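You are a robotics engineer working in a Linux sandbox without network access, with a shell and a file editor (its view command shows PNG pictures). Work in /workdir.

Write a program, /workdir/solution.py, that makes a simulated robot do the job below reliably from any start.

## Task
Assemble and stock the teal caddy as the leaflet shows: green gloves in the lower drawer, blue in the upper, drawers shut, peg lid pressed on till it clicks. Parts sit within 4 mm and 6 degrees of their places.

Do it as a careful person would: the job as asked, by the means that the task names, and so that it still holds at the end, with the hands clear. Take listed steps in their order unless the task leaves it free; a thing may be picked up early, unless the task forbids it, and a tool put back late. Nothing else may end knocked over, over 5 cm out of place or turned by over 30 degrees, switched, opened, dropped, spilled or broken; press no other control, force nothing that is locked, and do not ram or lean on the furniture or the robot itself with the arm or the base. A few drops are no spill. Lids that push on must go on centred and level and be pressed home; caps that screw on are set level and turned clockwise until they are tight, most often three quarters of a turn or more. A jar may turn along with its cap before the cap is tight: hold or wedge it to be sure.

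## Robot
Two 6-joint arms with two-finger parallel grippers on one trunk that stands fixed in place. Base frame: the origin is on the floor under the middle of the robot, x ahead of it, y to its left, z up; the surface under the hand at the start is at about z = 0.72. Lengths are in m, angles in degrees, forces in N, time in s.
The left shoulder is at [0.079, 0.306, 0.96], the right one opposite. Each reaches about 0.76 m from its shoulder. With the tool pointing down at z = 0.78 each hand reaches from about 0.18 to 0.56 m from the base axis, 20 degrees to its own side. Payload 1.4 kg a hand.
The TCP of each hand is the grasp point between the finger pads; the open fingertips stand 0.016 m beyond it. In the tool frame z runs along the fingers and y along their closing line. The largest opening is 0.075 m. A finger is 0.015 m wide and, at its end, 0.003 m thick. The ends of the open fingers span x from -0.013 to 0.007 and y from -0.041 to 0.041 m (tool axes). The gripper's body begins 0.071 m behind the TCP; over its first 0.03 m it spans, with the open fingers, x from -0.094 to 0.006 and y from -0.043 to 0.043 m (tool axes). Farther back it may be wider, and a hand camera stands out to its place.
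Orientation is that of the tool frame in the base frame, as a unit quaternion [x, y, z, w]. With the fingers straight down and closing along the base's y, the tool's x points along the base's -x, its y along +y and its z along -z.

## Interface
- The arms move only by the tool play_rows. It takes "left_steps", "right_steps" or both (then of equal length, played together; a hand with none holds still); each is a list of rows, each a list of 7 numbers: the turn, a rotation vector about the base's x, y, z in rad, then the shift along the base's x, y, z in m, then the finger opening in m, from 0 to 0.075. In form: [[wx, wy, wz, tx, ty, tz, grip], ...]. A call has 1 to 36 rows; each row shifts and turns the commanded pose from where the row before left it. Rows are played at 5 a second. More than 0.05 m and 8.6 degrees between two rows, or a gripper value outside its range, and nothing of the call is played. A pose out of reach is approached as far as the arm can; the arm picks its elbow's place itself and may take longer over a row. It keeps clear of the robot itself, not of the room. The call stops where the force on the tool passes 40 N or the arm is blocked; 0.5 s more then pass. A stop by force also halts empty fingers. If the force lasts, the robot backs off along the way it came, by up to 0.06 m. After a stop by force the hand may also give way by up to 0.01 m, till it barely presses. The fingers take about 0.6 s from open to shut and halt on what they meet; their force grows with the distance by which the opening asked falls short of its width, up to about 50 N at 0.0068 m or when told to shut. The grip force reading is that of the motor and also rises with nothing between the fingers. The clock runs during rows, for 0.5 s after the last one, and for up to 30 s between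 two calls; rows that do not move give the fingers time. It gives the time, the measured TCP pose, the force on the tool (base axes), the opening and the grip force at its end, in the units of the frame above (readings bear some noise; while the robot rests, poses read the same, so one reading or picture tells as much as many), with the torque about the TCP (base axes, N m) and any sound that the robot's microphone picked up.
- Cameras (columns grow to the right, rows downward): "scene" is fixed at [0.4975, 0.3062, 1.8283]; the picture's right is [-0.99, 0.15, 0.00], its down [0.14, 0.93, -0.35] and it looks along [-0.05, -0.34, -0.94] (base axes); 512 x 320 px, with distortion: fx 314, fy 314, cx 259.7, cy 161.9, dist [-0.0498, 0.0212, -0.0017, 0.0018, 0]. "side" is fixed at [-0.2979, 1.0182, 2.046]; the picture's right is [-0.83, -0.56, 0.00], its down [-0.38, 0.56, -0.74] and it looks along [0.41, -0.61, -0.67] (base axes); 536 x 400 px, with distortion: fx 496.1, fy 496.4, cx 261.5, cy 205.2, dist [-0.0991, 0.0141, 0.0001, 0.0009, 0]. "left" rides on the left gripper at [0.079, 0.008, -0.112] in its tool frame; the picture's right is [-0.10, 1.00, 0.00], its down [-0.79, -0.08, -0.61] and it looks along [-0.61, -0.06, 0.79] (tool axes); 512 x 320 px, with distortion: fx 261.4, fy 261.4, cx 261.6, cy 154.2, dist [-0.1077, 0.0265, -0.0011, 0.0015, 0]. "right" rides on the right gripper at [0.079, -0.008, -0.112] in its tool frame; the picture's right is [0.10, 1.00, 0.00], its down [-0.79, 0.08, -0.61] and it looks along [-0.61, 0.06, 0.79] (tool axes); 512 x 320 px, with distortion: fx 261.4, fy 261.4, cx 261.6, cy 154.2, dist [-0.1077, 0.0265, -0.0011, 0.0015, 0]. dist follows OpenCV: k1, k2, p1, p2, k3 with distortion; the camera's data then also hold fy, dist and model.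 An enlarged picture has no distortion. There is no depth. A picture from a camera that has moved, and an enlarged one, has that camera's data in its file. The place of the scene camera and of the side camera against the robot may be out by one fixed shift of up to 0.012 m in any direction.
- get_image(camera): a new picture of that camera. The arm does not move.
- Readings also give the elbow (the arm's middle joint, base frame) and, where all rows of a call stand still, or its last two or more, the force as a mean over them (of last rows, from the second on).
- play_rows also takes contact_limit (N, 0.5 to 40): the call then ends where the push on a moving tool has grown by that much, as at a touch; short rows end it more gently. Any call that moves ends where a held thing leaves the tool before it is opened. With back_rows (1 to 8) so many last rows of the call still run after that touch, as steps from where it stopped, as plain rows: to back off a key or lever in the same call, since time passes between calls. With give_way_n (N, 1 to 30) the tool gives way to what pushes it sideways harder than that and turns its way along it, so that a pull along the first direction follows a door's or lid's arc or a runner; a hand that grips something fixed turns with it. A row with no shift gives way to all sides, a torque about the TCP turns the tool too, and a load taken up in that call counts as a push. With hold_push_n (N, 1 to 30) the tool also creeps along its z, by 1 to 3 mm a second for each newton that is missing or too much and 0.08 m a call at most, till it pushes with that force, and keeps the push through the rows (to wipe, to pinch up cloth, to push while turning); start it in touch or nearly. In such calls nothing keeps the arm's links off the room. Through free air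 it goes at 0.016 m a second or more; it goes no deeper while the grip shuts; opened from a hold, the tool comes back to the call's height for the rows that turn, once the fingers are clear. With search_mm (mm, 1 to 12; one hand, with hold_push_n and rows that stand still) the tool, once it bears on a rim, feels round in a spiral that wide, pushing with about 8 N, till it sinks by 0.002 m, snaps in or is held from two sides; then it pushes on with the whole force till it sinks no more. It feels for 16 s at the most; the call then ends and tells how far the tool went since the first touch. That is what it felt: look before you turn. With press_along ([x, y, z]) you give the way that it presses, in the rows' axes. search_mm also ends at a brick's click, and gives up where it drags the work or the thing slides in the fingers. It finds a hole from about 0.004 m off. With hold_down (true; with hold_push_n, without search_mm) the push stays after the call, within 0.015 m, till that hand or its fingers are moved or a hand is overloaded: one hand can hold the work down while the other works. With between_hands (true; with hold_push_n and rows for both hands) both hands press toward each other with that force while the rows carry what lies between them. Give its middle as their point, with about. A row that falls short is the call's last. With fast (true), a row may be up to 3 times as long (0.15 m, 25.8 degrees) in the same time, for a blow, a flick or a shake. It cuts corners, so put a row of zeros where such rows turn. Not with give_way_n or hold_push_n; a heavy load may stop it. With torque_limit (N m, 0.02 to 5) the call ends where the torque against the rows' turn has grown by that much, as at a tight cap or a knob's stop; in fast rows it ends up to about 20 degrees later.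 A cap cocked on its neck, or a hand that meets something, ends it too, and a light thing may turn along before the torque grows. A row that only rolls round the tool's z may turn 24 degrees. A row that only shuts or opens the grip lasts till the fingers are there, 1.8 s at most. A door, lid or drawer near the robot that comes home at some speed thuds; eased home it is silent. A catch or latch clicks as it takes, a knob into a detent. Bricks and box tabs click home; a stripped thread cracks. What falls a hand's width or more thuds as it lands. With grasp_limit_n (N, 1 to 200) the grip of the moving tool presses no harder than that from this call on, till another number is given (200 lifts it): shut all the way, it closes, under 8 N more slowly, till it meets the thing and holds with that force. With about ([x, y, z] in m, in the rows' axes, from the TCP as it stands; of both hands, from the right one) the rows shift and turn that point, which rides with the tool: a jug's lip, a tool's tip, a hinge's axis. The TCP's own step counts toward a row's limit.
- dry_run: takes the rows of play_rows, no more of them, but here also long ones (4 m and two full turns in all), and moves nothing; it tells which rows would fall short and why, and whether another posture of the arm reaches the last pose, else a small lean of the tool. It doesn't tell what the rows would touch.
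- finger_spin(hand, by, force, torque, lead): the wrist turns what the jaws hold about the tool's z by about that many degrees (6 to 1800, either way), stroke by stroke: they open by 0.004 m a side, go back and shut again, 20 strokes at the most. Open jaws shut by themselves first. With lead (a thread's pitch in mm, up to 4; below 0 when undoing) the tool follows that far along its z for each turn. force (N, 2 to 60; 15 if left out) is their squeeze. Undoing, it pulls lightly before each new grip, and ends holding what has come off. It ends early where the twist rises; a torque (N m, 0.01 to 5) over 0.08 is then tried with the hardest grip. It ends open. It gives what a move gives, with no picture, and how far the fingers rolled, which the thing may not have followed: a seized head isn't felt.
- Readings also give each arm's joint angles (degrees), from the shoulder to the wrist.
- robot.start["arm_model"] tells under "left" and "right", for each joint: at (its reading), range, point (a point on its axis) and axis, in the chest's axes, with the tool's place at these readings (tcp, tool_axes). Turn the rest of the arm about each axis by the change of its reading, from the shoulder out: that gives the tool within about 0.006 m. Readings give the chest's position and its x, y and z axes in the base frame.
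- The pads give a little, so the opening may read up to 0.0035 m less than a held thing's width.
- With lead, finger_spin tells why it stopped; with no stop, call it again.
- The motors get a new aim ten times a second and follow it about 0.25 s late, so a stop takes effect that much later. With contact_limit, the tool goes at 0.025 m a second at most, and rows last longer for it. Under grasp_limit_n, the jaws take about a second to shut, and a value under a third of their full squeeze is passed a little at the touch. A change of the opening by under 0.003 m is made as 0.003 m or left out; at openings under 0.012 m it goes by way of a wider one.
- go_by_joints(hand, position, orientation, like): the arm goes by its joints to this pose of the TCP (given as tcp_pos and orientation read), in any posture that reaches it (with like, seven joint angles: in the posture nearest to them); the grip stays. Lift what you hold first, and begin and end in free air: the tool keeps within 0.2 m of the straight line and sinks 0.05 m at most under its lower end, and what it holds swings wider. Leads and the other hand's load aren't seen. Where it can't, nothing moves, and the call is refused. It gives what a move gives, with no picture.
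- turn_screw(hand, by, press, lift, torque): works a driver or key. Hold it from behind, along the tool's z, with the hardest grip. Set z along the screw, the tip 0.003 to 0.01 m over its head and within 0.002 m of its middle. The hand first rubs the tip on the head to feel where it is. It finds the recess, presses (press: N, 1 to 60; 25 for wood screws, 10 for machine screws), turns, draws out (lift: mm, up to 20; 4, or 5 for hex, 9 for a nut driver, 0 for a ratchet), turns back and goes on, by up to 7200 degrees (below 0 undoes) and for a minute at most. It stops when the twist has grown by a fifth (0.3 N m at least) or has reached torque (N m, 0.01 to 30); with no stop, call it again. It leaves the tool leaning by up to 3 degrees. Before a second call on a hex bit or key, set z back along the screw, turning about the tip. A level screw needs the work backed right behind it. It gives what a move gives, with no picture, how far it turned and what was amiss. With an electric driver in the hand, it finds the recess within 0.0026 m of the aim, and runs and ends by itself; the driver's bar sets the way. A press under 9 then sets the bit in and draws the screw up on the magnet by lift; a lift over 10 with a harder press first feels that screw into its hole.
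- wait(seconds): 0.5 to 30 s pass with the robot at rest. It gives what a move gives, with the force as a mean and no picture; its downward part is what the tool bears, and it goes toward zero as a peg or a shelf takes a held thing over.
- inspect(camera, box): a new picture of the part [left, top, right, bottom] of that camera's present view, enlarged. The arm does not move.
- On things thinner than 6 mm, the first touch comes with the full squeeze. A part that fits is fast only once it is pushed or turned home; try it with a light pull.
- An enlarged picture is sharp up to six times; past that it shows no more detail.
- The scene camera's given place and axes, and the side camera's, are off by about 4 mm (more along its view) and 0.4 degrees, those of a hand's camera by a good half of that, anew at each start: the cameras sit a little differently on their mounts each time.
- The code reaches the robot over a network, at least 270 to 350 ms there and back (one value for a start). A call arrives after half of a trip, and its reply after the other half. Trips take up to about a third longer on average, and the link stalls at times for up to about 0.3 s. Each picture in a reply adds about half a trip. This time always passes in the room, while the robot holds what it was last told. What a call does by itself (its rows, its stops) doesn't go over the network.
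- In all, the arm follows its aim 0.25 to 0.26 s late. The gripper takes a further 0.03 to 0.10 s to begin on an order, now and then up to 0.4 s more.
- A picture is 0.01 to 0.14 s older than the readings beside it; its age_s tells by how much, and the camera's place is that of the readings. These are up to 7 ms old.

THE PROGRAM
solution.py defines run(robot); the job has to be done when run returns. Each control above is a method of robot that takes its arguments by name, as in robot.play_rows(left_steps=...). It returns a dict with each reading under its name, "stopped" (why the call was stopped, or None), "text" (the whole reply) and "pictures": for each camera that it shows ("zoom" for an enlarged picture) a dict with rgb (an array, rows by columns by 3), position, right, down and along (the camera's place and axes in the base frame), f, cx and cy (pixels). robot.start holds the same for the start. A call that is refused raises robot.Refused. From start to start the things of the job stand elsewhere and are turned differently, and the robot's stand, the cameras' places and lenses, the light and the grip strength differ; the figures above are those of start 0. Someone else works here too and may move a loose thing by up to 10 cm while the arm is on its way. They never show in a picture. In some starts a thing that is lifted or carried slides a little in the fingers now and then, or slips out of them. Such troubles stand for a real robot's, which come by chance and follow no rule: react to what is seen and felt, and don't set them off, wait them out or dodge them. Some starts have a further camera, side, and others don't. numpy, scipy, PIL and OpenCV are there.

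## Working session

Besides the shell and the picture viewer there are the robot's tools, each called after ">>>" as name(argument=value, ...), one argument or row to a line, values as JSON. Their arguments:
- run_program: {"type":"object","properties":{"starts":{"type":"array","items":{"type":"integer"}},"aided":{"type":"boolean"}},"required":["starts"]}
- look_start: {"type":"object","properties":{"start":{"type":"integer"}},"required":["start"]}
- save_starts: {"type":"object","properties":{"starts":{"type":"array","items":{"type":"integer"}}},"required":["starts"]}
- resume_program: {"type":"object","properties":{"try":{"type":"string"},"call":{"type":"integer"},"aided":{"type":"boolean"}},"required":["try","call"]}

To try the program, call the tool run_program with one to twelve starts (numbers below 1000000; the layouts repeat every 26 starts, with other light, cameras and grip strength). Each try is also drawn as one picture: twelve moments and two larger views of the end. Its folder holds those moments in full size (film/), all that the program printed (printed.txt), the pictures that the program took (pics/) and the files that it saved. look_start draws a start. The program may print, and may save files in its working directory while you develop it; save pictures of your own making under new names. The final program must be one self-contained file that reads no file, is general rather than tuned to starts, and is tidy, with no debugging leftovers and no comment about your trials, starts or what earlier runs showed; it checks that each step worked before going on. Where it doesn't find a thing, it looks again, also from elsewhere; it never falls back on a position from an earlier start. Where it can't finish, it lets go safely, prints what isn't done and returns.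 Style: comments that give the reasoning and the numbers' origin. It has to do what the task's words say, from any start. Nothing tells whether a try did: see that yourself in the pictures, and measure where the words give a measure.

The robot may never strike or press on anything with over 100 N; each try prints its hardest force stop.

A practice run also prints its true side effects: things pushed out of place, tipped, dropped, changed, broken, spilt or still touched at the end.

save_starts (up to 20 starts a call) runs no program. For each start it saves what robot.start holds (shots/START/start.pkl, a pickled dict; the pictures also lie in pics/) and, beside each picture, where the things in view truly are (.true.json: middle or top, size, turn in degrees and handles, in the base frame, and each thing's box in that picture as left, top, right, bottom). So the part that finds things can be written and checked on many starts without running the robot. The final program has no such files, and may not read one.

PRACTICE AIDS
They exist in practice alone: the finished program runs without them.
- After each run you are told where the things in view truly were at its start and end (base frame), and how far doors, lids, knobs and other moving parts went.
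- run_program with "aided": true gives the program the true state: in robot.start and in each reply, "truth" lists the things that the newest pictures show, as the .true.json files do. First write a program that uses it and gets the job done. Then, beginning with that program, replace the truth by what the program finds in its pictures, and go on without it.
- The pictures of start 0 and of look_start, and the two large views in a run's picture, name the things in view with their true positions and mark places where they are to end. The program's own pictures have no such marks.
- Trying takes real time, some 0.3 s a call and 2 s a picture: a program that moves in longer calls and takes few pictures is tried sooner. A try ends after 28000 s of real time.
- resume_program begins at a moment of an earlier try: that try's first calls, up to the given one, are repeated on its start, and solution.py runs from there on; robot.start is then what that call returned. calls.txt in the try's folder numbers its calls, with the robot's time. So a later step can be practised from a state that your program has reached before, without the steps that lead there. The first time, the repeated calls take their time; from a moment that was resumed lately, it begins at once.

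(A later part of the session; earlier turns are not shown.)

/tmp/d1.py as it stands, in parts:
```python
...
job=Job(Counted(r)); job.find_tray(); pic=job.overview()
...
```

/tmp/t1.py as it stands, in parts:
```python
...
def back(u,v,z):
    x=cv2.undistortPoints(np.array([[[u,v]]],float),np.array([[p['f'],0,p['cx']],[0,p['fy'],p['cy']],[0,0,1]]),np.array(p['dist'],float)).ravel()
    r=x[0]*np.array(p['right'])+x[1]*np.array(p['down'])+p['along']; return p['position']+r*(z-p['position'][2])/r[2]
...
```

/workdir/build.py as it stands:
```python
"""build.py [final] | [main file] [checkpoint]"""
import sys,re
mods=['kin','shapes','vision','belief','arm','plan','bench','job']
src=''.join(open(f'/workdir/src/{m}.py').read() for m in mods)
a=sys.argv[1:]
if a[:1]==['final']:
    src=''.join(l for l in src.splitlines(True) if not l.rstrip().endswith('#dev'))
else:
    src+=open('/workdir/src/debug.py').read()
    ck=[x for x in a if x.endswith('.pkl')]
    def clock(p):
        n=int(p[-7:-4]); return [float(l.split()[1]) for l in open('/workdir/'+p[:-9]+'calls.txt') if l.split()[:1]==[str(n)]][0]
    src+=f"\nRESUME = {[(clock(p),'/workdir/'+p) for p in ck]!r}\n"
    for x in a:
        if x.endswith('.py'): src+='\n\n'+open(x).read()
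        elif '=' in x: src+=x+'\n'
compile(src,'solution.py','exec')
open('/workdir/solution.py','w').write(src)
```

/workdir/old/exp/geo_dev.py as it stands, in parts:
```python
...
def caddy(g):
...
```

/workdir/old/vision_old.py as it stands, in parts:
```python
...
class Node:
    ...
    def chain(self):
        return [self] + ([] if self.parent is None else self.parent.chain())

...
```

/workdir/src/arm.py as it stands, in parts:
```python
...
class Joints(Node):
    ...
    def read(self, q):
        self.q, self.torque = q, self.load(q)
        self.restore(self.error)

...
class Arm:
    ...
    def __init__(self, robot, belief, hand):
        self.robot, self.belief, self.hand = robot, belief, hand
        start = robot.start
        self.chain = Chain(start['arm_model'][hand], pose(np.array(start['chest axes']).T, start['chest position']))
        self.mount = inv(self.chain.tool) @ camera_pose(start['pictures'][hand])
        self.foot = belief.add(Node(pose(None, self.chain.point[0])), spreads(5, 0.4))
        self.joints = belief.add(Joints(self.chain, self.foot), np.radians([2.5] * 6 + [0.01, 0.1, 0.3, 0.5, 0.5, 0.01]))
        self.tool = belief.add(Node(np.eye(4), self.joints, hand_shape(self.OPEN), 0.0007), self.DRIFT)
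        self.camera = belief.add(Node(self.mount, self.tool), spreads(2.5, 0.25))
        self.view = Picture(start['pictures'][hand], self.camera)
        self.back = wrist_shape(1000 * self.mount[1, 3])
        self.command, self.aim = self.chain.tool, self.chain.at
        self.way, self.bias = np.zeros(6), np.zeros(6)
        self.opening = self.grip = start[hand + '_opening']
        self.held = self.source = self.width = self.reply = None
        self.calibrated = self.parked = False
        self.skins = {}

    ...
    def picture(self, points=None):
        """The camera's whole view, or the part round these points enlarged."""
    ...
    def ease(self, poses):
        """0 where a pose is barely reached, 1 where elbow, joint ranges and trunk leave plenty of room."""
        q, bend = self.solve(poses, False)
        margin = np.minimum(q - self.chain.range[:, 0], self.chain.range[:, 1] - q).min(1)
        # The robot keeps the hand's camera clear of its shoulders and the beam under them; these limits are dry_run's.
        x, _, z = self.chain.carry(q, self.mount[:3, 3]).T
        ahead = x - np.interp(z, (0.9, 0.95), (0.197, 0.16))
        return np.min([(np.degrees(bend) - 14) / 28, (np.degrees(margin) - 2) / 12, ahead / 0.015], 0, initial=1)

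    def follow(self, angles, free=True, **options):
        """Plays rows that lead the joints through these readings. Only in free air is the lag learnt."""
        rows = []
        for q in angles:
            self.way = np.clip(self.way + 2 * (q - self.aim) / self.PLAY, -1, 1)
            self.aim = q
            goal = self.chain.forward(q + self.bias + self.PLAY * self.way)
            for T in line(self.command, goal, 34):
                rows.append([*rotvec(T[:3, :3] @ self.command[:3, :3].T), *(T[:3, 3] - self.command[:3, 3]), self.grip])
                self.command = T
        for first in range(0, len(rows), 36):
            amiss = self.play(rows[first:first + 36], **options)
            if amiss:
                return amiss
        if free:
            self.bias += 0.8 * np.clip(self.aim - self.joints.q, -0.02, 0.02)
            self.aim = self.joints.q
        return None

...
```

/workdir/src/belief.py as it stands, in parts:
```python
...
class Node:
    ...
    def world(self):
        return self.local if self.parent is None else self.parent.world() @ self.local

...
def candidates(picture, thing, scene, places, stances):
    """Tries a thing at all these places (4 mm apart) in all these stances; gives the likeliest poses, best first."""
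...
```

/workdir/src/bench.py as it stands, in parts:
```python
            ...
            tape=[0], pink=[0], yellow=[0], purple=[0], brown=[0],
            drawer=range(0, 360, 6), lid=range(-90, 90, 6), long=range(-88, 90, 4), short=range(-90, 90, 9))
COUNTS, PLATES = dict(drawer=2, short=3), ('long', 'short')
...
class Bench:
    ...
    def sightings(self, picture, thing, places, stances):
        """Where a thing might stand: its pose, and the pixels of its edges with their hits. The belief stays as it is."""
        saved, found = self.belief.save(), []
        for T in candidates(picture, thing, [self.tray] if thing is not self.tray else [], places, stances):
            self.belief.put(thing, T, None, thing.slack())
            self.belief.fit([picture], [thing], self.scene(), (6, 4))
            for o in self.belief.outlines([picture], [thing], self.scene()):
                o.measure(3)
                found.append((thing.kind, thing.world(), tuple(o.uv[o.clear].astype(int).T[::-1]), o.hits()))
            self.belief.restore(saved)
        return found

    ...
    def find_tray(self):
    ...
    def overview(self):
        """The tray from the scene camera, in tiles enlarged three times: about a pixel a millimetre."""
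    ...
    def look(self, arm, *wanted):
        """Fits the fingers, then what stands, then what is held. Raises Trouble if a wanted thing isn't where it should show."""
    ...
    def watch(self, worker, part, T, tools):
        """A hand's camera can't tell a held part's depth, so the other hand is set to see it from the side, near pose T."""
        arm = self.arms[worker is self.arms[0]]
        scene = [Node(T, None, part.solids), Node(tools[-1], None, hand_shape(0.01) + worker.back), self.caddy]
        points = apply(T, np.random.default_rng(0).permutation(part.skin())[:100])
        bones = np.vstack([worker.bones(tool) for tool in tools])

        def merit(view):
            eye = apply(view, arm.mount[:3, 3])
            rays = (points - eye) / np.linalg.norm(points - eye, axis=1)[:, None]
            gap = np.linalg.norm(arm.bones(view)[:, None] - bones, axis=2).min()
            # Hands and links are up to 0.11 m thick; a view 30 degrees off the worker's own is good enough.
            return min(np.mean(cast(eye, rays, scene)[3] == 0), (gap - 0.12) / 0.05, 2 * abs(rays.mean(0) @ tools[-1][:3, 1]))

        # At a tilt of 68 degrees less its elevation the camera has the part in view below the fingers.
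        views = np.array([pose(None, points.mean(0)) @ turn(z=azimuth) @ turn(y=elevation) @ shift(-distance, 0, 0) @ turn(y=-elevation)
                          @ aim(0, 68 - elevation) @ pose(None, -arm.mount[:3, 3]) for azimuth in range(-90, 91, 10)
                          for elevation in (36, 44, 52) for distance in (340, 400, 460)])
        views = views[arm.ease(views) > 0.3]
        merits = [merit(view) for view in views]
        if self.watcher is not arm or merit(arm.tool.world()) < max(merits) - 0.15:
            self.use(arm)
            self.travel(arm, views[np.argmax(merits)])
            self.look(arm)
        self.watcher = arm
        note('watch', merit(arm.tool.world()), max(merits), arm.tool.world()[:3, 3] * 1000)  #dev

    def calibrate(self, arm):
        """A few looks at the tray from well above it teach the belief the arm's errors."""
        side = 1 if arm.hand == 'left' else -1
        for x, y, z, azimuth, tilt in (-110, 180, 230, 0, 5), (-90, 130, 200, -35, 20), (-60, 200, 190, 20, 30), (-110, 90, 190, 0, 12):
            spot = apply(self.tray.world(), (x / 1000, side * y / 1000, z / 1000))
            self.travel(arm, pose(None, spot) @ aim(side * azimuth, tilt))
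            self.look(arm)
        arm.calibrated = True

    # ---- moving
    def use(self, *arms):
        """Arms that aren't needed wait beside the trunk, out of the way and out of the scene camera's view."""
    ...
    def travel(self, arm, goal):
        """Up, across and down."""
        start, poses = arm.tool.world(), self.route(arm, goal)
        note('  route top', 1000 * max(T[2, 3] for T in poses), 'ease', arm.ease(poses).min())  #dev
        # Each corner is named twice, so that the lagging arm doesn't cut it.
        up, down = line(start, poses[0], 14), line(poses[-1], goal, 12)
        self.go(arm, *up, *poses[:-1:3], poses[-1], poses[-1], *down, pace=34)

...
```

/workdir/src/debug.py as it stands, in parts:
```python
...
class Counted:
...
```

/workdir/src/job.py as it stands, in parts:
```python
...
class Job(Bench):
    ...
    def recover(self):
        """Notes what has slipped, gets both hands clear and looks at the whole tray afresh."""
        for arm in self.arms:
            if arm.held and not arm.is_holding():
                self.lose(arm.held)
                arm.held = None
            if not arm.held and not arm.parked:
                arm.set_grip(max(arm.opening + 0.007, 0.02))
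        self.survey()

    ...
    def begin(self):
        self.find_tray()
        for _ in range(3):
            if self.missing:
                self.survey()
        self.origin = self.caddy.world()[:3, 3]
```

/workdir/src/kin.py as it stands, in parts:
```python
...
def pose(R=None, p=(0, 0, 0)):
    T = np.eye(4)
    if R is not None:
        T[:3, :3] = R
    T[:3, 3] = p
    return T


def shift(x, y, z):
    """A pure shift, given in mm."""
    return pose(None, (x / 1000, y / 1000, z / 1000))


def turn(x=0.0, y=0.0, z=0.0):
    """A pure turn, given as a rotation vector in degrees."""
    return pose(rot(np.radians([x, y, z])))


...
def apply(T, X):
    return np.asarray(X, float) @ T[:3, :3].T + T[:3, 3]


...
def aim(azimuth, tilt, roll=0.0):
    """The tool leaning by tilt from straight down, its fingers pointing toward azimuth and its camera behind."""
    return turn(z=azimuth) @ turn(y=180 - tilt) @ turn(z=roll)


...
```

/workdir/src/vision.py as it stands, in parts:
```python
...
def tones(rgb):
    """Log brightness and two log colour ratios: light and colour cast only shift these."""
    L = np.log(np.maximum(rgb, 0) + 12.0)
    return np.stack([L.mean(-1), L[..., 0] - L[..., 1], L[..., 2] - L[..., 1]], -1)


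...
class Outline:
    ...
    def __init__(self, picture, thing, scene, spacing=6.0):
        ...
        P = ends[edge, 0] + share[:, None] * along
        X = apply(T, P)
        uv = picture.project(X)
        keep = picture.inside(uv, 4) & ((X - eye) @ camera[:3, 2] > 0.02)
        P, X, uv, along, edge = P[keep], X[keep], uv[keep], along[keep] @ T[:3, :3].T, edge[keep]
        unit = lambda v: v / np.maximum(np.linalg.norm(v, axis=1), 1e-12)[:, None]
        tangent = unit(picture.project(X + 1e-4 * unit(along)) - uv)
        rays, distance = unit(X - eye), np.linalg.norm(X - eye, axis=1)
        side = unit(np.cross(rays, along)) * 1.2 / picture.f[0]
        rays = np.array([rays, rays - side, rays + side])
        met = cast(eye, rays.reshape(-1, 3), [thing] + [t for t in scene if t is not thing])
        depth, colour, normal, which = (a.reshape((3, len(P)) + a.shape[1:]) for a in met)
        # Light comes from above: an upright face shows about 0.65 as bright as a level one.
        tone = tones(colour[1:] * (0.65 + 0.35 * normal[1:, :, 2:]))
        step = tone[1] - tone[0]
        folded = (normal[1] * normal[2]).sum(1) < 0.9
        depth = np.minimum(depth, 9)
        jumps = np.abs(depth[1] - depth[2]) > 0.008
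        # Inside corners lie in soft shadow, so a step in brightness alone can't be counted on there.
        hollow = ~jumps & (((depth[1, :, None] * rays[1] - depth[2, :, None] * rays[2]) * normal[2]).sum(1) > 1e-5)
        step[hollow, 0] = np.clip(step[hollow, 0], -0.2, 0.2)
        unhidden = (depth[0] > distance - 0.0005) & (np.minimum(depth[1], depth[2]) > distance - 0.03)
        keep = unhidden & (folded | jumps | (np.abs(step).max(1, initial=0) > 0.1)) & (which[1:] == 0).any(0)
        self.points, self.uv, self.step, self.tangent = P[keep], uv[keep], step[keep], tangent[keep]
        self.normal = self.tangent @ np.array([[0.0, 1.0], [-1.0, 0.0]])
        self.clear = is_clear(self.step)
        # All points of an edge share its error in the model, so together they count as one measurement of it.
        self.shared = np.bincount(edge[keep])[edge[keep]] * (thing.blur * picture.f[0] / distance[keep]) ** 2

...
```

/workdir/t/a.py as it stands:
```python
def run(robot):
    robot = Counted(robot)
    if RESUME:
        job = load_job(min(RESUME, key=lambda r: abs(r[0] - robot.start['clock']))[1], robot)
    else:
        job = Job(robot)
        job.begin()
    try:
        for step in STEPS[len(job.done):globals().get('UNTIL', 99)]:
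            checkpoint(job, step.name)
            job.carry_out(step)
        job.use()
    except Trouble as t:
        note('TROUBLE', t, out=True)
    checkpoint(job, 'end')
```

View /workdir/v/d1.png

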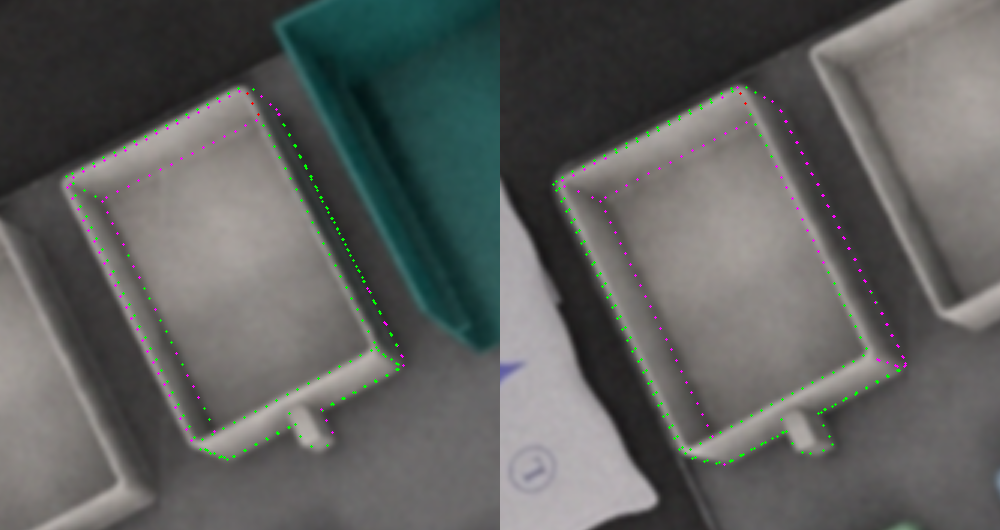

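```bash
cd /workdir && python3 - <<'E'
import re
def sub(f,a,b,n=1):
    s=open(f).read(); assert a in s,(f,a); open(f,'w').write(s.replace(a,b,n))
sub('src/vision.py','''        side = unit(np.cross(rays, along)) * 1.2 / picture.f[0]
        rays = np.array([rays, rays - side, rays + side])
''','''        side = unit(np.cross(rays, along)) / picture.f[0]
        rays = np.array([rays + px * side for px in (0, -1.3, 1.3, -0.4, 0.4)])
''')
sub('src/vision.py','a.reshape((3, len(P)) + a.shape[1:])','a.reshape((5, len(P)) + a.shape[1:])')
sub('src/vision.py','''        # Light comes from above: an upright face shows about 0.65 as bright as a level one.
        tone = tones(colour[1:] * (0.65 + 0.35 * normal[1:, :, 2:]))
        step = tone[1] - tone[0]
''','''        # Light comes from above: an upright face shows about 0.65 as bright as a level one. Thin rims blend with their walls.
        shaded = colour * (0.65 + 0.35 * normal[:, :, 2:])
        step = tones((shaded[2] + shaded[4]) / 2) - tones((shaded[1] + shaded[3]) / 2)
''')
sub('src/vision.py','(which[1:] == 0).any(0)','(which[1:3] == 0).any(0)')
sub('src/arm.py',"self.opening = self.grip = start[hand + '_opening']","self.opening = self.grip = self.OPEN")
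sub('src/arm.py',"np.interp(z, (0.9, 0.95), (0.197, 0.16))","np.interp(z, (0.9, 0.95, 1.0, 1.05), (0.197, 0.16, 0.16, 0.05))")
sub('src/arm.py',"self.calibrated = self.parked = False","self.parked = False")
sub('src/arm.py','''        for q in angles:
            self.way''','''        for q in np.clip(angles, *(self.chain.range + (0.015, -0.015)).T):
            self.way''')
sub('src/bench.py','''        side = 1 if arm.hand == 'left' else -1
        for x, y, z, azimuth, tilt in (-110, 180, 230, 0, 5), (-90, 130, 200, -35, 20), (-60, 200, 190, 20, 30), (-110, 90, 190, 0, 12):
            spot = apply(self.tray.world(), (x / 1000, side * y / 1000, z / 1000))
            self.travel(arm, pose(None, spot) @ aim(side * azimuth, tilt))
            self.look(arm)
        arm.calibrated = True
''','''        self.use(arm)
        for x, y, z, azimuth, tilt in (-110, 180, 230, 0, 5), (-90, 130, 200, -35, 20), (-60, 200, 190, 20, 30), (-110, 90, 190, 0, 12):
            spot = pose(None, self.tray.world()[:3, 3]) @ shift(x, arm.side * y, z)
            views = [shift(-back, 0, 0) @ spot @ aim(arm.side * azimuth, tilt + back / 4) for back in range(0, 121, 20)]
            self.travel(arm, views[np.argmax(np.minimum(arm.ease(views), 0.7))])
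            self.look(arm)
''')
sub('src/bench.py','''                side = 1 if arm.hand == 'left' else -1
                self.travel(arm, pose(None, (0.2, side * 0.45, 0.96)) @ aim(side * 45, 10))
                arm.parked, self.watcher = True, None
        for arm in arms:
            if arm and not arm.calibrated:
                self.calibrate(arm)
''','''                self.travel(arm, pose(None, (0.2, arm.side * 0.45, 0.96)) @ aim(arm.side * 45, 10))
                arm.parked, self.watcher = True, None
''')
sub('src/arm.py',"self.robot, self.belief, self.hand = robot, belief, hand\n","self.robot, self.belief, self.hand, self.side = robot, belief, hand, 1 if hand == 'left' else -1\n")
sub('src/job.py','''        self.origin = self.caddy.world()[:3, 3]''','''        for arm in self.arms:
            self.calibrate(arm)
        self.origin = self.caddy.world()[:3, 3]''')
sub('src/bench.py',"        for T in candidates(picture, thing, [self.tray] if thing is not self.tray else [], places, stances):\n",
"""        poses = candidates(picture, thing, [self.tray] if thing is not self.tray else [], places, stances)
        # Only its small handle tells a drawer's front from its back.
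        for T in poses + [T @ turn(z=180) for T in poses if thing.kind == 'drawer']:
""")
E
sed -i 's/drawer=range(0, 360, 6)/drawer=range(-90, 90, 6)/' src/bench.py
python3 build.py t/a.py UNTIL=0; python3 /tmp/d1.py 026_start7 drawer | tail -16;  time python3 sv.py runs/026_start{7,0,6} runs/018_start{10,12,14,21}
```

```text
cand [ 23.95 -76.43] -90.0
cand [ 17.74 403.6 ] 0.0
sight [  3.28 401.71] -0.4 0.85 47
sight [  3.1  528.48] -0.2 0.87 38
sight [ 36.06 -76.15] -89.7 0.77 33
sight [ 28.53 -73.92] 83.2 0.49 43
sight [ 22.28 -76.26] -90.4 0.66 33
sight [ 20.07 403.92] -0.8 0.49 44
sight [  3.51 402.07] 179.8 0.76 50
sight [  3.63 528.94] 179.7 0.79 33
sight [ 35.78 -75.55] 90.3 0.77 31
sight [ 28.58 -75.07] -96.9 0.45 44
sight [ 21.87 -75.76] 89.7 0.67 31
sight [ 20.24 403.62] 179.3 0.46 49
true [  5.21 402.74] -0.3678575883218065 0.8434370097628856 46
true [  5.31 530.81] -0.27906620764508766 0.8673123802398555 38
runs/026_start7 14s [(0.66, 'caddy'), (0.66, 'red'), (0.69, 'pink')] ['drawer missing', 'drawer missing', 'long 0.85 off 448 -0']
runs/026_start0 14s [(0.72, 'brown'), (0.72, 'caddy'), (0.74, 'pink')] ['drawer 0.86 off 6 -1', 'lid 0.86 off 6 -1']
runs/026_start6 13s [(0.66, 'drawer'), (0.67, 'caddy'), (0.71, 'brown')] []
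runs/018_start10 13s [(0.59, 'caddy'), (0.65, 'drawer'), (0.69, 'drawer')] ['long 0.87 off 475 0', 'lid 0.73 off 8 -0', 'short 0.77 off 9 -0']
runs/018_start12 14s [(0.69, 'caddy'), (0.69, 'red'), (0.72, 'drawer')] ['lid missing', 'drawer 0.74 off 505 180', 'short 0.82 off 410 -90']
runs/018_start14 9s [(0.66, 'red'), (0.67, 'pink'), (0.7, 'drawer')] ['lid 0.72 off 639 -0', 'drawer 0.70 off 496 1']
runs/018_start21 12s [(0.64, 'caddy'), (0.64, 'lid'), (0.72, 'brown')] []
real	1m28.814s
user	1m59.724s
sys	0m0.236s
```

```bash
cd /workdir && cat > t/ov.py <<'E'
def run(robot):
    job = Job(Counted(robot))
    job.find_tray()
    job.overview()
E
python3 build.py t/ov.py
```

```text
(no output)
```

>>> run_program(
  starts=[100,101,102,103,104,105,106,109,110,114,117,122],
)

```text
start 100: the program ran to its end; ended at 10 s after 7 calls; force stops 0; side effects: none; picture: runs/027_start100/film.png
truly, at the start (base frame, m): long divider middle [0.67, -0.21, 0.753], turned 0.0 degrees; short divider middle [0.505, -0.07, 0.747], turned -90.0 degrees; short divider middle [0.505, -0.112, 0.747], turned -90.0 degrees; short divider middle [0.505, -0.154, 0.747], turned -90.0 degrees; white drawer middle [0.665, 0.32, 0.746], turned -90.0 degrees; white drawer middle [0.665, 0.193, 0.746], turned -90.0 degrees; green glove bundle middle [0.48, 0.325, 0.734], turned -90.0 degrees; blue glove bundle middle [0.48, 0.23, 0.734], turned -90.0 degrees; plaster tape roll middle [0.455, 0.15, 0.736], turned -90.0 degrees; pink lotion bottle middle [0.53, -0.335, 0.78], turned -90.0 degrees; red dressing carton middle [0.53, -0.255, 0.764], turned -90.0 degrees; brown antiseptic bottle middle [0.445, -0.205, 0.763], turned -90.0 degrees; yellow cotton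 bud tub middle [0.445, -0.27, 0.764], turned -90.0 degrees; purple gauze roll middle [0.445, -0.34, 0.761], turned -90.0 degrees; peg lid middle [0.675, -0.31, 0.746], turned -90.0 degrees
truly, at the end (base frame, m): long divider middle [0.67, -0.21, 0.753], turned 0.0 degrees; short divider middle [0.505, -0.07, 0.747], turned -90.0 degrees; short divider middle [0.505, -0.112, 0.747], turned -90.0 degrees; short divider middle [0.505, -0.154, 0.747], turned -90.0 degrees; white drawer middle [0.665, 0.32, 0.746], turned -90.0 degrees; white drawer middle [0.665, 0.193, 0.746], turned -90.0 degrees; green glove bundle middle [0.48, 0.325, 0.734], turned -90.0 degrees; blue glove bundle middle [0.48, 0.23, 0.734], turned -90.0 degrees; plaster tape roll middle [0.455, 0.15, 0.736], turned -90.0 degrees; pink lotion bottle middle [0.53, -0.335, 0.78], turned -90.0 degrees; red dressing carton middle [0.53, -0.255, 0.764], turned -90.0 degrees; brown antiseptic bottle middle [0.445, -0.205, 0.763], turned -90.0 degrees; yellow cotton bud tub middle [0.445, -0.27, 0.764], turned -90.0 degrees; purple gauze roll middle [0.445, -0.34, 0.761], turned -90.0 degrees; peg lid middle [0.675, -0.31, 0.746], turned -90.0 degrees

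start 101: the program ran to its end; ended at 11 s after 7 calls; force stops 0; side effects: none; picture: runs/027_start101/film.png
truly, at the start (base frame, m): long divider middle [0.67, -0.21, 0.753], turned 0.0 degrees; short divider middle [0.505, -0.07, 0.747], turned -90.0 degrees; short divider middle [0.505, -0.112, 0.747], turned -90.0 degrees; short divider middle [0.505, -0.154, 0.747], turned -90.0 degrees; white drawer middle [0.665, 0.32, 0.746], turned -90.0 degrees; white drawer middle [0.665, 0.193, 0.746], turned -90.0 degrees; green glove bundle middle [0.48, 0.325, 0.734], turned -90.0 degrees; blue glove bundle middle [0.48, 0.23, 0.734], turned -90.0 degrees; plaster tape roll middle [0.455, 0.15, 0.736], turned -90.0 degrees; pink lotion bottle middle [0.53, -0.335, 0.78], turned -90.0 degrees; red dressing carton middle [0.53, -0.255, 0.764], turned -90.0 degrees; brown antiseptic bottle middle [0.445, -0.205, 0.763], turned -90.0 degrees; yellow cotton bud tub middle [0.445, -0.27, 0.764], turned -90.0 degrees; purple gauze roll middle [0.445, -0.34, 0.761], turned -90.0 degrees; peg lid middle [0.675, -0.31, 0.746], turned -90.0 degrees; grey parts tray middle [0.58, -0.005, 0.729], turned -90.0 degrees
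truly, at the end (base frame, m): long divider middle [0.67, -0.21, 0.753], turned 0.0 degrees; short divider middle [0.505, -0.07, 0.747], turned -90.0 degrees; short divider middle [0.505, -0.112, 0.747], turned -90.0 degrees; short divider middle [0.505, -0.154, 0.747], turned -90.0 degrees; white drawer middle [0.665, 0.32, 0.746], turned -90.0 degrees; white drawer middle [0.665, 0.193, 0.746], turned -90.0 degrees; green glove bundle middle [0.48, 0.325, 0.734], turned -90.0 degrees; blue glove bundle middle [0.48, 0.23, 0.734], turned -90.0 degrees; plaster tape roll middle [0.455, 0.15, 0.736], turned -90.0 degrees; pink lotion bottle middle [0.53, -0.335, 0.78], turned -90.0 degrees; red dressing carton middle [0.53, -0.255, 0.764], turned -90.0 degrees; brown antiseptic bottle middle [0.445, -0.205, 0.763], turned -90.0 degrees; yellow cotton bud tub middle [0.445, -0.27, 0.764], turned -90.0 degrees; purple gauze roll middle [0.445, -0.34, 0.761], turned -90.0 degrees; peg lid middle [0.675, -0.31, 0.746], turned -90.0 degrees

start 102: the program ran to its end; ended at 12 s after 9 calls; force stops 0; side effects: none; picture: runs/027_start102/film.png
truly, at the start (base frame, m): long divider middle [0.62, -0.21, 0.753], turned 0.0 degrees; short divider middle [0.455, -0.07, 0.747], turned -90.0 degrees; short divider middle [0.455, -0.112, 0.747], turned -90.0 degrees; short divider middle [0.455, -0.154, 0.747], turned -90.0 degrees; white drawer middle [0.615, 0.32, 0.746], turned -90.0 degrees; white drawer middle [0.615, 0.193, 0.746], turned -90.0 degrees; green glove bundle middle [0.43, 0.325, 0.734], turned -90.0 degrees; blue glove bundle middle [0.43, 0.23, 0.734], turned -90.0 degrees; plaster tape roll middle [0.405, 0.15, 0.736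], turned -90.0 degrees; pink lotion bottle middle [0.48, -0.335, 0.78], turned -90.0 degrees; red dressing carton middle [0.48, -0.255, 0.764], turned -90.0 degrees; brown antiseptic bottle middle [0.395, -0.205, 0.763], turned -90.0 degrees; yellow cotton bud tub middle [0.395, -0.27, 0.764], turned -90.0 degrees; purple gauze roll middle [0.395, -0.34, 0.761], turned -90.0 degrees; peg lid middle [0.625, -0.31, 0.746], turned -90.0 degrees; grey parts tray middle [0.53, -0.005, 0.729], turned -90.0 degrees
truly, at the end (base frame, m): long divider middle [0.62, -0.21, 0.753], turned 0.0 degrees; short divider middle [0.455, -0.07, 0.747], turned -90.0 degrees; short divider middle [0.455, -0.112, 0.747], turned -90.0 degrees; short divider middle [0.455, -0.154, 0.747], turned -90.0 degrees; white drawer middle [0.615, 0.32, 0.746], turned -90.0 degrees; white drawer middle [0.615, 0.193, 0.746], turned -90.0 degrees; green glove bundle middle [0.43, 0.325, 0.734], turned -90.0 degrees; blue glove bundle middle [0.43, 0.23, 0.734], turned -90.0 degrees; plaster tape roll middle [0.405, 0.15, 0.736], turned -90.0 degrees; pink lotion bottle middle [0.48, -0.335, 0.78], turned -90.0 degrees; red dressing carton middle [0.48, -0.255, 0.764], turned -90.0 degrees; brown antiseptic bottle middle [0.395, -0.205, 0.763], turned -90.0 degrees; yellow cotton bud tub middle [0.395, -0.27, 0.764], turned -90.0 degrees; purple gauze roll middle [0.395, -0.34, 0.761], turned -90.0 degrees; peg lid middle [0.625, -0.31, 0.746], turned -90.0 degrees

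start 103: the program ran to its end; ended at 12 s after 9 calls; force stops 0; side effects: none; picture: runs/027_start103/film.png
truly, at the start (base frame, m): long divider middle [0.67, -0.31, 0.753], turned 0.0 degrees; short divider middle [0.505, -0.17, 0.747], turned -90.0 degrees; short divider middle [0.505, -0.212, 0.747], turned -90.0 degrees; short divider middle [0.505, -0.254, 0.747], turned -90.0 degrees; white drawer middle [0.665, 0.22, 0.746], turned -90.0 degrees; white drawer middle [0.665, 0.093, 0.746], turned -90.0 degrees; green glove bundle middle [0.48, 0.225, 0.734], turned -90.0 degrees; blue glove bundle middle [0.48, 0.13, 0.734], turned -90.0 degrees; plaster tape roll middle [0.455, 0.05, 0.736], turned -90.0 degrees; pink lotion bottle middle [0.53, -0.435, 0.78], turned -90.0 degrees; red dressing carton middle [0.53, -0.355, 0.764], turned -90.0 degrees; brown antiseptic bottle middle [0.445, -0.305, 0.763], turned -90.0 degrees; yellow cotton bud tub middle [0.445, -0.37, 0.764], turned -90.0 degrees; purple gauze roll middle [0.445, -0.44, 0.761], turned -90.0 degrees; peg lid middle [0.675, -0.41, 0.746], turned -90.0 degrees
truly, at the end (base frame, m): long divider middle [0.67, -0.31, 0.753], turned 0.0 degrees; short divider middle [0.505, -0.17, 0.747], turned -90.0 degrees; short divider middle [0.505, -0.212, 0.747], turned -90.0 degrees; short divider middle [0.505, -0.254, 0.747], turned -90.0 degrees; white drawer middle [0.665, 0.22, 0.746], turned -90.0 degrees; white drawer middle [0.665, 0.093, 0.746], turned -90.0 degrees; green glove bundle middle [0.48, 0.225, 0.734], turned -90.0 degrees; blue glove bundle middle [0.48, 0.13, 0.734], turned -90.0 degrees; plaster tape roll middle [0.455, 0.05, 0.736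], turned -90.0 degrees; pink lotion bottle middle [0.53, -0.435, 0.78], turned -90.0 degrees; red dressing carton middle [0.53, -0.355, 0.764], turned -90.0 degrees; brown antiseptic bottle middle [0.445, -0.305, 0.763], turned -90.0 degrees; yellow cotton bud tub middle [0.445, -0.37, 0.764], turned -90.0 degrees; purple gauze roll middle [0.445, -0.44, 0.761], turned -90.0 degrees; peg lid middle [0.675, -0.41, 0.746], turned -90.0 degrees

start 104: the program ran to its end; ended at 15 s after 9 calls; force stops 0; side effects: none; picture: runs/027_start104/film.png
truly, at the start (base frame, m): long divider middle [0.62, -0.26, 0.753], turned 0.0 degrees; short divider middle [0.455, -0.12, 0.747], turned -90.0 degrees; short divider middle [0.455, -0.162, 0.747], turned -90.0 degrees; short divider middle [0.455, -0.204, 0.747], turned -90.0 degrees; white drawer middle [0.615, 0.27, 0.746], turned -90.0 degrees; white drawer middle [0.615, 0.143, 0.746], turned -90.0 degrees; green glove bundle middle [0.43, 0.275, 0.734], turned -90.0 degrees; blue glove bundle middle [0.43, 0.18, 0.734], turned -90.0 degrees; plaster tape roll middle [0.405, 0.1, 0.736], turned -90.0 degrees; pink lotion bottle middle [0.48, -0.385, 0.78], turned -90.0 degrees; red dressing carton middle [0.48, -0.305, 0.764], turned -90.0 degrees; brown antiseptic bottle middle [0.395, -0.255, 0.763], turned -90.0 degrees; yellow cotton bud tub middle [0.395, -0.32, 0.764], turned -90.0 degrees; purple gauze roll middle [0.395, -0.39, 0.761], turned -90.0 degrees; peg lid middle [0.625, -0.36, 0.746], turned -90.0 degrees; grey parts tray middle [0.53, -0.055, 0.729], turned -90.0 degrees
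truly, at the end (base frame, m): long divider middle [0.62, -0.26, 0.753], turned 0.0 degrees; short divider middle [0.455, -0.12, 0.747], turned -90.0 degrees; short divider middle [0.455, -0.162, 0.747], turned -90.0 degrees; short divider middle [0.455, -0.204, 0.747], turned -90.0 degrees; white drawer middle [0.615, 0.27, 0.746], turned -90.0 degrees; white drawer middle [0.615, 0.143, 0.746], turned -90.0 degrees; green glove bundle middle [0.43, 0.275, 0.734], turned -90.0 degrees; blue glove bundle middle [0.43, 0.18, 0.734], turned -90.0 degrees; plaster tape roll middle [0.405, 0.1, 0.736], turned -90.0 degrees; pink lotion bottle middle [0.48, -0.385, 0.78], turned -90.0 degrees; red dressing carton middle [0.48, -0.305, 0.764], turned -90.0 degrees; brown antiseptic bottle middle [0.395, -0.255, 0.763], turned -90.0 degrees; yellow cotton bud tub middle [0.395, -0.32, 0.764], turned -90.0 degrees; purple gauze roll middle [0.395, -0.39, 0.761], turned -90.0 degrees; peg lid middle [0.625, -0.36, 0.746], turned -90.0 degrees

start 105: the program ran to its end; ended at 14 s after 9 calls; force stops 0; side effects: none; picture: runs/027_start105/film.png
truly, at the start (base frame, m): long divider middle [0.62, -0.31, 0.753], turned 0.0 degrees; short divider middle [0.455, -0.17, 0.747], turned -90.0 degrees; short divider middle [0.455, -0.212, 0.747], turned -90.0 degrees; short divider middle [0.455, -0.254, 0.747], turned -90.0 degrees; white drawer middle [0.615, 0.22, 0.746], turned -90.0 degrees; white drawer middle [0.615, 0.093, 0.746], turned -90.0 degrees; green glove bundle middle [0.43, 0.225, 0.734], turned -90.0 degrees; blue glove bundle middle [0.43, 0.13, 0.734], turned -90.0 degrees; plaster tape roll middle [0.405, 0.05, 0.736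], turned -90.0 degrees; pink lotion bottle middle [0.48, -0.435, 0.78], turned -90.0 degrees; red dressing carton middle [0.48, -0.355, 0.764], turned -90.0 degrees; brown antiseptic bottle middle [0.395, -0.305, 0.763], turned -90.0 degrees; yellow cotton bud tub middle [0.395, -0.37, 0.764], turned -90.0 degrees; purple gauze roll middle [0.395, -0.44, 0.761], turned -90.0 degrees; peg lid middle [0.625, -0.41, 0.746], turned -90.0 degrees; grey parts tray middle [0.53, -0.105, 0.729], turned -90.0 degrees
truly, at the end (base frame, m): long divider middle [0.62, -0.31, 0.753], turned 0.0 degrees; short divider middle [0.455, -0.17, 0.747], turned -90.0 degrees; short divider middle [0.455, -0.212, 0.747], turned -90.0 degrees; short divider middle [0.455, -0.254, 0.747], turned -90.0 degrees; white drawer middle [0.615, 0.22, 0.746], turned -90.0 degrees; white drawer middle [0.615, 0.093, 0.746], turned -90.0 degrees; green glove bundle middle [0.43, 0.225, 0.734], turned -90.0 degrees; blue glove bundle middle [0.43, 0.13, 0.734], turned -90.0 degrees; plaster tape roll middle [0.405, 0.05, 0.736], turned -90.0 degrees; pink lotion bottle middle [0.48, -0.435, 0.78], turned -90.0 degrees; red dressing carton middle [0.48, -0.355, 0.764], turned -90.0 degrees; brown antiseptic bottle middle [0.395, -0.305, 0.763], turned -90.0 degrees; yellow cotton bud tub middle [0.395, -0.37, 0.764], turned -90.0 degrees; purple gauze roll middle [0.395, -0.44, 0.761], turned -90.0 degrees; peg lid middle [0.625, -0.41, 0.746], turned -90.0 degrees

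start 106: the program ran to its end; ended at 12 s after 9 calls; force stops 0; side effects: none; picture: runs/027_start106/film.png
truly, at the start (base frame, m): long divider middle [0.67, -0.36, 0.753], turned 0.0 degrees; short divider middle [0.505, -0.22, 0.747], turned -90.0 degrees; short divider middle [0.505, -0.262, 0.747], turned -90.0 degrees; short divider middle [0.505, -0.304, 0.747], turned -90.0 degrees; white drawer middle [0.665, 0.17, 0.746], turned -90.0 degrees; white drawer middle [0.665, 0.043, 0.746], turned -90.0 degrees; green glove bundle middle [0.48, 0.175, 0.734], turned -90.0 degrees; blue glove bundle middle [0.48, 0.08, 0.734], turned -90.0 degrees; plaster tape roll middle [0.455, 0.0, 0.736], turned -90.0 degrees; pink lotion bottle middle [0.53, -0.485, 0.78], turned -90.0 degrees; red dressing carton middle [0.53, -0.405, 0.764], turned -90.0 degrees; brown antiseptic bottle middle [0.445, -0.355, 0.763], turned -90.0 degrees; yellow cotton bud tub middle [0.445, -0.42, 0.764], turned -90.0 degrees; purple gauze roll middle [0.445, -0.49, 0.761], turned -90.0 degrees; peg lid middle [0.675, -0.46, 0.746], turned -90.0 degrees; grey parts tray middle [0.58, -0.155, 0.729], turned -90.0 degrees
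truly, at the end (base frame, m): long divider middle [0.67, -0.36, 0.753], turned 0.0 degrees; short divider middle [0.505, -0.22, 0.747], turned -90.0 degrees; short divider middle [0.505, -0.262, 0.747], turned -90.0 degrees; short divider middle [0.505, -0.304, 0.747], turned -90.0 degrees; white drawer middle [0.665, 0.17, 0.746], turned -90.0 degrees; white drawer middle [0.665, 0.043, 0.746], turned -90.0 degrees; green glove bundle middle [0.48, 0.175, 0.734], turned -90.0 degrees; blue glove bundle middle [0.48, 0.08, 0.734], turned -90.0 degrees; plaster tape roll middle [0.455, 0.0, 0.736], turned -90.0 degrees; pink lotion bottle middle [0.53, -0.485, 0.78], turned -90.0 degrees; red dressing carton middle [0.53, -0.405, 0.764], turned -90.0 degrees; brown antiseptic bottle middle [0.445, -0.355, 0.763], turned -90.0 degrees; yellow cotton bud tub middle [0.445, -0.42, 0.764], turned -90.0 degrees; purple gauze roll middle [0.445, -0.49, 0.761], turned -90.0 degrees; peg lid middle [0.675, -0.46, 0.746], turned -90.0 degrees

start 109: the program ran to its end; ended at 13 s after 9 calls; force stops 0; side effects: none; picture: runs/027_start109/film.png
truly, at the start (base frame, m): long divider middle [0.62, -0.21, 0.753], turned 0.0 degrees; short divider middle [0.455, -0.07, 0.747], turned -90.0 degrees; short divider middle [0.455, -0.112, 0.747], turned -90.0 degrees; short divider middle [0.455, -0.154, 0.747], turned -90.0 degrees; white drawer middle [0.615, 0.32, 0.746], turned -90.0 degrees; white drawer middle [0.615, 0.193, 0.746], turned -90.0 degrees; green glove bundle middle [0.43, 0.325, 0.734], turned -90.0 degrees; blue glove bundle middle [0.43, 0.23, 0.734], turned -90.0 degrees; plaster tape roll middle [0.405, 0.15, 0.736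], turned -90.0 degrees; pink lotion bottle middle [0.48, -0.335, 0.78], turned -90.0 degrees; red dressing carton middle [0.48, -0.255, 0.764], turned -90.0 degrees; brown antiseptic bottle middle [0.395, -0.205, 0.763], turned -90.0 degrees; yellow cotton bud tub middle [0.395, -0.27, 0.764], turned -90.0 degrees; purple gauze roll middle [0.395, -0.34, 0.761], turned -90.0 degrees; peg lid middle [0.625, -0.31, 0.746], turned -90.0 degrees; grey parts tray middle [0.53, -0.005, 0.729], turned -90.0 degrees
truly, at the end (base frame, m): long divider middle [0.62, -0.21, 0.753], turned 0.0 degrees; short divider middle [0.455, -0.07, 0.747], turned -90.0 degrees; short divider middle [0.455, -0.112, 0.747], turned -90.0 degrees; short divider middle [0.455, -0.154, 0.747], turned -90.0 degrees; white drawer middle [0.615, 0.32, 0.746], turned -90.0 degrees; white drawer middle [0.615, 0.193, 0.746], turned -90.0 degrees; green glove bundle middle [0.43, 0.325, 0.734], turned -90.0 degrees; blue glove bundle middle [0.43, 0.23, 0.734], turned -90.0 degrees; plaster tape roll middle [0.405, 0.15, 0.736], turned -90.0 degrees; pink lotion bottle middle [0.48, -0.335, 0.78], turned -90.0 degrees; red dressing carton middle [0.48, -0.255, 0.764], turned -90.0 degrees; brown antiseptic bottle middle [0.395, -0.205, 0.763], turned -90.0 degrees; yellow cotton bud tub middle [0.395, -0.27, 0.764], turned -90.0 degrees; purple gauze roll middle [0.395, -0.34, 0.761], turned -90.0 degrees; peg lid middle [0.625, -0.31, 0.746], turned -90.0 degrees

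start 110: the program ran to its end; ended at 11 s after 7 calls; force stops 0; side effects: none; picture: runs/027_start110/film.png
truly, at the start (base frame, m): long divider middle [0.67, -0.31, 0.753], turned 0.0 degrees; short divider middle [0.505, -0.17, 0.747], turned -90.0 degrees; short divider middle [0.505, -0.212, 0.747], turned -90.0 degrees; short divider middle [0.505, -0.254, 0.747], turned -90.0 degrees; white drawer middle [0.665, 0.22, 0.746], turned -90.0 degrees; white drawer middle [0.665, 0.093, 0.746], turned -90.0 degrees; green glove bundle middle [0.48, 0.225, 0.734], turned -90.0 degrees; blue glove bundle middle [0.48, 0.13, 0.734], turned -90.0 degrees; plaster tape roll middle [0.455, 0.05, 0.736], turned -90.0 degrees; pink lotion bottle middle [0.53, -0.435, 0.78], turned -90.0 degrees; red dressing carton middle [0.53, -0.355, 0.764], turned -90.0 degrees; brown antiseptic bottle middle [0.445, -0.305, 0.763], turned -90.0 degrees; yellow cotton bud tub middle [0.445, -0.37, 0.764], turned -90.0 degrees; purple gauze roll middle [0.445, -0.44, 0.761], turned -90.0 degrees; peg lid middle [0.675, -0.41, 0.746], turned -90.0 degrees; grey parts tray middle [0.58, -0.105, 0.729], turned -90.0 degrees
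truly, at the end (base frame, m): long divider middle [0.67, -0.31, 0.753], turned 0.0 degrees; short divider middle [0.505, -0.17, 0.747], turned -90.0 degrees; short divider middle [0.505, -0.212, 0.747], turned -90.0 degrees; short divider middle [0.505, -0.254, 0.747], turned -90.0 degrees; white drawer middle [0.665, 0.22, 0.746], turned -90.0 degrees; white drawer middle [0.665, 0.093, 0.746], turned -90.0 degrees; green glove bundle middle [0.48, 0.225, 0.734], turned -90.0 degrees; blue glove bundle middle [0.48, 0.13, 0.734], turned -90.0 degrees; plaster tape roll middle [0.455, 0.05, 0.736], turned -90.0 degrees; pink lotion bottle middle [0.53, -0.435, 0.78], turned -90.0 degrees; red dressing carton middle [0.53, -0.355, 0.764], turned -90.0 degrees; brown antiseptic bottle middle [0.445, -0.305, 0.763], turned -90.0 degrees; yellow cotton bud tub middle [0.445, -0.37, 0.764], turned -90.0 degrees; purple gauze roll middle [0.445, -0.44, 0.761], turned -90.0 degrees; peg lid middle [0.675, -0.41, 0.746], turned -90.0 degrees

start 114: the program ran to its end; ended at 15 s after 9 calls; force stops 0; side effects: none; picture: runs/027_start114/film.png
truly, at the start (base frame, m): long divider middle [0.57, -0.21, 0.753], turned 0.0 degrees; short divider middle [0.405, -0.07, 0.747], turned -90.0 degrees; short divider middle [0.405, -0.112, 0.747], turned -90.0 degrees; short divider middle [0.405, -0.154, 0.747], turned -90.0 degrees; white drawer middle [0.565, 0.32, 0.746], turned -90.0 degrees; white drawer middle [0.565, 0.193, 0.746], turned -90.0 degrees; green glove bundle middle [0.38, 0.325, 0.734], turned -90.0 degrees; blue glove bundle middle [0.38, 0.23, 0.734], turned -90.0 degrees; plaster tape roll middle [0.355, 0.15, 0.736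], turned -90.0 degrees; pink lotion bottle middle [0.43, -0.335, 0.78], turned -90.0 degrees; red dressing carton middle [0.43, -0.255, 0.764], turned -90.0 degrees; brown antiseptic bottle middle [0.345, -0.205, 0.763], turned -90.0 degrees; yellow cotton bud tub middle [0.345, -0.27, 0.764], turned -90.0 degrees; purple gauze roll middle [0.345, -0.34, 0.761], turned -90.0 degrees; peg lid middle [0.575, -0.31, 0.746], turned -90.0 degrees; grey parts tray middle [0.48, -0.005, 0.729], turned -90.0 degrees
truly, at the end (base frame, m): long divider middle [0.57, -0.21, 0.753], turned 0.0 degrees; short divider middle [0.405, -0.07, 0.747], turned -90.0 degrees; short divider middle [0.405, -0.112, 0.747], turned -90.0 degrees; short divider middle [0.405, -0.154, 0.747], turned -90.0 degrees; white drawer middle [0.565, 0.32, 0.746], turned -90.0 degrees; white drawer middle [0.565, 0.193, 0.746], turned -90.0 degrees; green glove bundle middle [0.38, 0.325, 0.734], turned -90.0 degrees; blue glove bundle middle [0.38, 0.23, 0.734], turned -90.0 degrees; plaster tape roll middle [0.355, 0.15, 0.736], turned -90.0 degrees; pink lotion bottle middle [0.43, -0.335, 0.78], turned -90.0 degrees; red dressing carton middle [0.43, -0.255, 0.764], turned -90.0 degrees; brown antiseptic bottle middle [0.345, -0.205, 0.763], turned -90.0 degrees; yellow cotton bud tub middle [0.345, -0.27, 0.764], turned -90.0 degrees; purple gauze roll middle [0.345, -0.34, 0.761], turned -90.0 degrees; peg lid middle [0.575, -0.31, 0.746], turned -90.0 degrees

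start 117: the program ran to its end; ended at 15 s after 9 calls; force stops 0; side effects: none; picture: runs/027_start117/film.png
truly, at the start (base frame, m): long divider middle [0.62, -0.36, 0.753], turned 0.0 degrees; short divider middle [0.455, -0.22, 0.747], turned -90.0 degrees; short divider middle [0.455, -0.262, 0.747], turned -90.0 degrees; short divider middle [0.455, -0.304, 0.747], turned -90.0 degrees; white drawer middle [0.615, 0.17, 0.746], turned -90.0 degrees; white drawer middle [0.615, 0.043, 0.746], turned -90.0 degrees; green glove bundle middle [0.43, 0.175, 0.734], turned -90.0 degrees; blue glove bundle middle [0.43, 0.08, 0.734], turned -90.0 degrees; plaster tape roll middle [0.405, 0.0, 0.736], turned -90.0 degrees; pink lotion bottle middle [0.48, -0.485, 0.78], turned -90.0 degrees; red dressing carton middle [0.48, -0.405, 0.764], turned -90.0 degrees; brown antiseptic bottle middle [0.395, -0.355, 0.763], turned -90.0 degrees; yellow cotton bud tub middle [0.395, -0.42, 0.764], turned -90.0 degrees; purple gauze roll middle [0.395, -0.49, 0.761], turned -90.0 degrees; peg lid middle [0.625, -0.46, 0.746], turned -90.0 degrees; grey parts tray middle [0.53, -0.155, 0.729], turned -90.0 degrees
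truly, at the end (base frame, m): long divider middle [0.62, -0.36, 0.753], turned 0.0 degrees; short divider middle [0.455, -0.22, 0.747], turned -90.0 degrees; short divider middle [0.455, -0.262, 0.747], turned -90.0 degrees; short divider middle [0.455, -0.304, 0.747], turned -90.0 degrees; white drawer middle [0.615, 0.17, 0.746], turned -90.0 degrees; white drawer middle [0.615, 0.043, 0.746], turned -90.0 degrees; green glove bundle middle [0.43, 0.175, 0.734], turned -90.0 degrees; blue glove bundle middle [0.43, 0.08, 0.734], turned -90.0 degrees; plaster tape roll middle [0.405, 0.0, 0.736], turned -90.0 degrees; pink lotion bottle middle [0.48, -0.485, 0.78], turned -90.0 degrees; red dressing carton middle [0.48, -0.405, 0.764], turned -90.0 degrees; brown antiseptic bottle middle [0.395, -0.355, 0.763], turned -90.0 degrees; yellow cotton bud tub middle [0.395, -0.42, 0.764], turned -90.0 degrees; purple gauze roll middle [0.395, -0.49, 0.761], turned -90.0 degrees; peg lid middle [0.625, -0.46, 0.746], turned -90.0 degrees

start 122: the program ran to its end; ended at 14 s after 9 calls; force stops 0; side effects: none; picture: runs/027_start122/film.png
truly, at the start (base frame, m): long divider middle [0.57, -0.26, 0.753], turned 0.0 degrees; short divider middle [0.405, -0.12, 0.747], turned -90.0 degrees; short divider middle [0.405, -0.162, 0.747], turned -90.0 degrees; short divider middle [0.405, -0.204, 0.747], turned -90.0 degrees; white drawer middle [0.565, 0.27, 0.746], turned -90.0 degrees; white drawer middle [0.565, 0.143, 0.746], turned -90.0 degrees; green glove bundle middle [0.38, 0.275, 0.734], turned -90.0 degrees; blue glove bundle middle [0.38, 0.18, 0.734], turned -90.0 degrees; plaster tape roll middle [0.355, 0.1, 0.736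], turned -90.0 degrees; pink lotion bottle middle [0.43, -0.385, 0.78], turned -90.0 degrees; red dressing carton middle [0.43, -0.305, 0.764], turned -90.0 degrees; brown antiseptic bottle middle [0.345, -0.255, 0.763], turned -90.0 degrees; yellow cotton bud tub middle [0.345, -0.32, 0.764], turned -90.0 degrees; purple gauze roll middle [0.345, -0.39, 0.761], turned -90.0 degrees; peg lid middle [0.575, -0.36, 0.746], turned -90.0 degrees; grey parts tray middle [0.48, -0.055, 0.729], turned -90.0 degrees
truly, at the end (base frame, m): long divider middle [0.57, -0.26, 0.753], turned 0.0 degrees; short divider middle [0.405, -0.12, 0.747], turned -90.0 degrees; short divider middle [0.405, -0.162, 0.747], turned -90.0 degrees; short divider middle [0.405, -0.204, 0.747], turned -90.0 degrees; white drawer middle [0.565, 0.27, 0.746], turned -90.0 degrees; white drawer middle [0.565, 0.143, 0.746], turned -90.0 degrees; green glove bundle middle [0.38, 0.275, 0.734], turned -90.0 degrees; blue glove bundle middle [0.38, 0.18, 0.734], turned -90.0 degrees; plaster tape roll middle [0.355, 0.1, 0.736], turned -90.0 degrees; pink lotion bottle middle [0.43, -0.385, 0.78], turned -90.0 degrees; red dressing carton middle [0.43, -0.305, 0.764], turned -90.0 degrees; brown antiseptic bottle middle [0.345, -0.255, 0.763], turned -90.0 degrees; yellow cotton bud tub middle [0.345, -0.32, 0.764], turned -90.0 degrees; purple gauze roll middle [0.345, -0.39, 0.761], turned -90.0 degrees; peg lid middle [0.575, -0.36, 0.746], turned -90.0 degrees
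```

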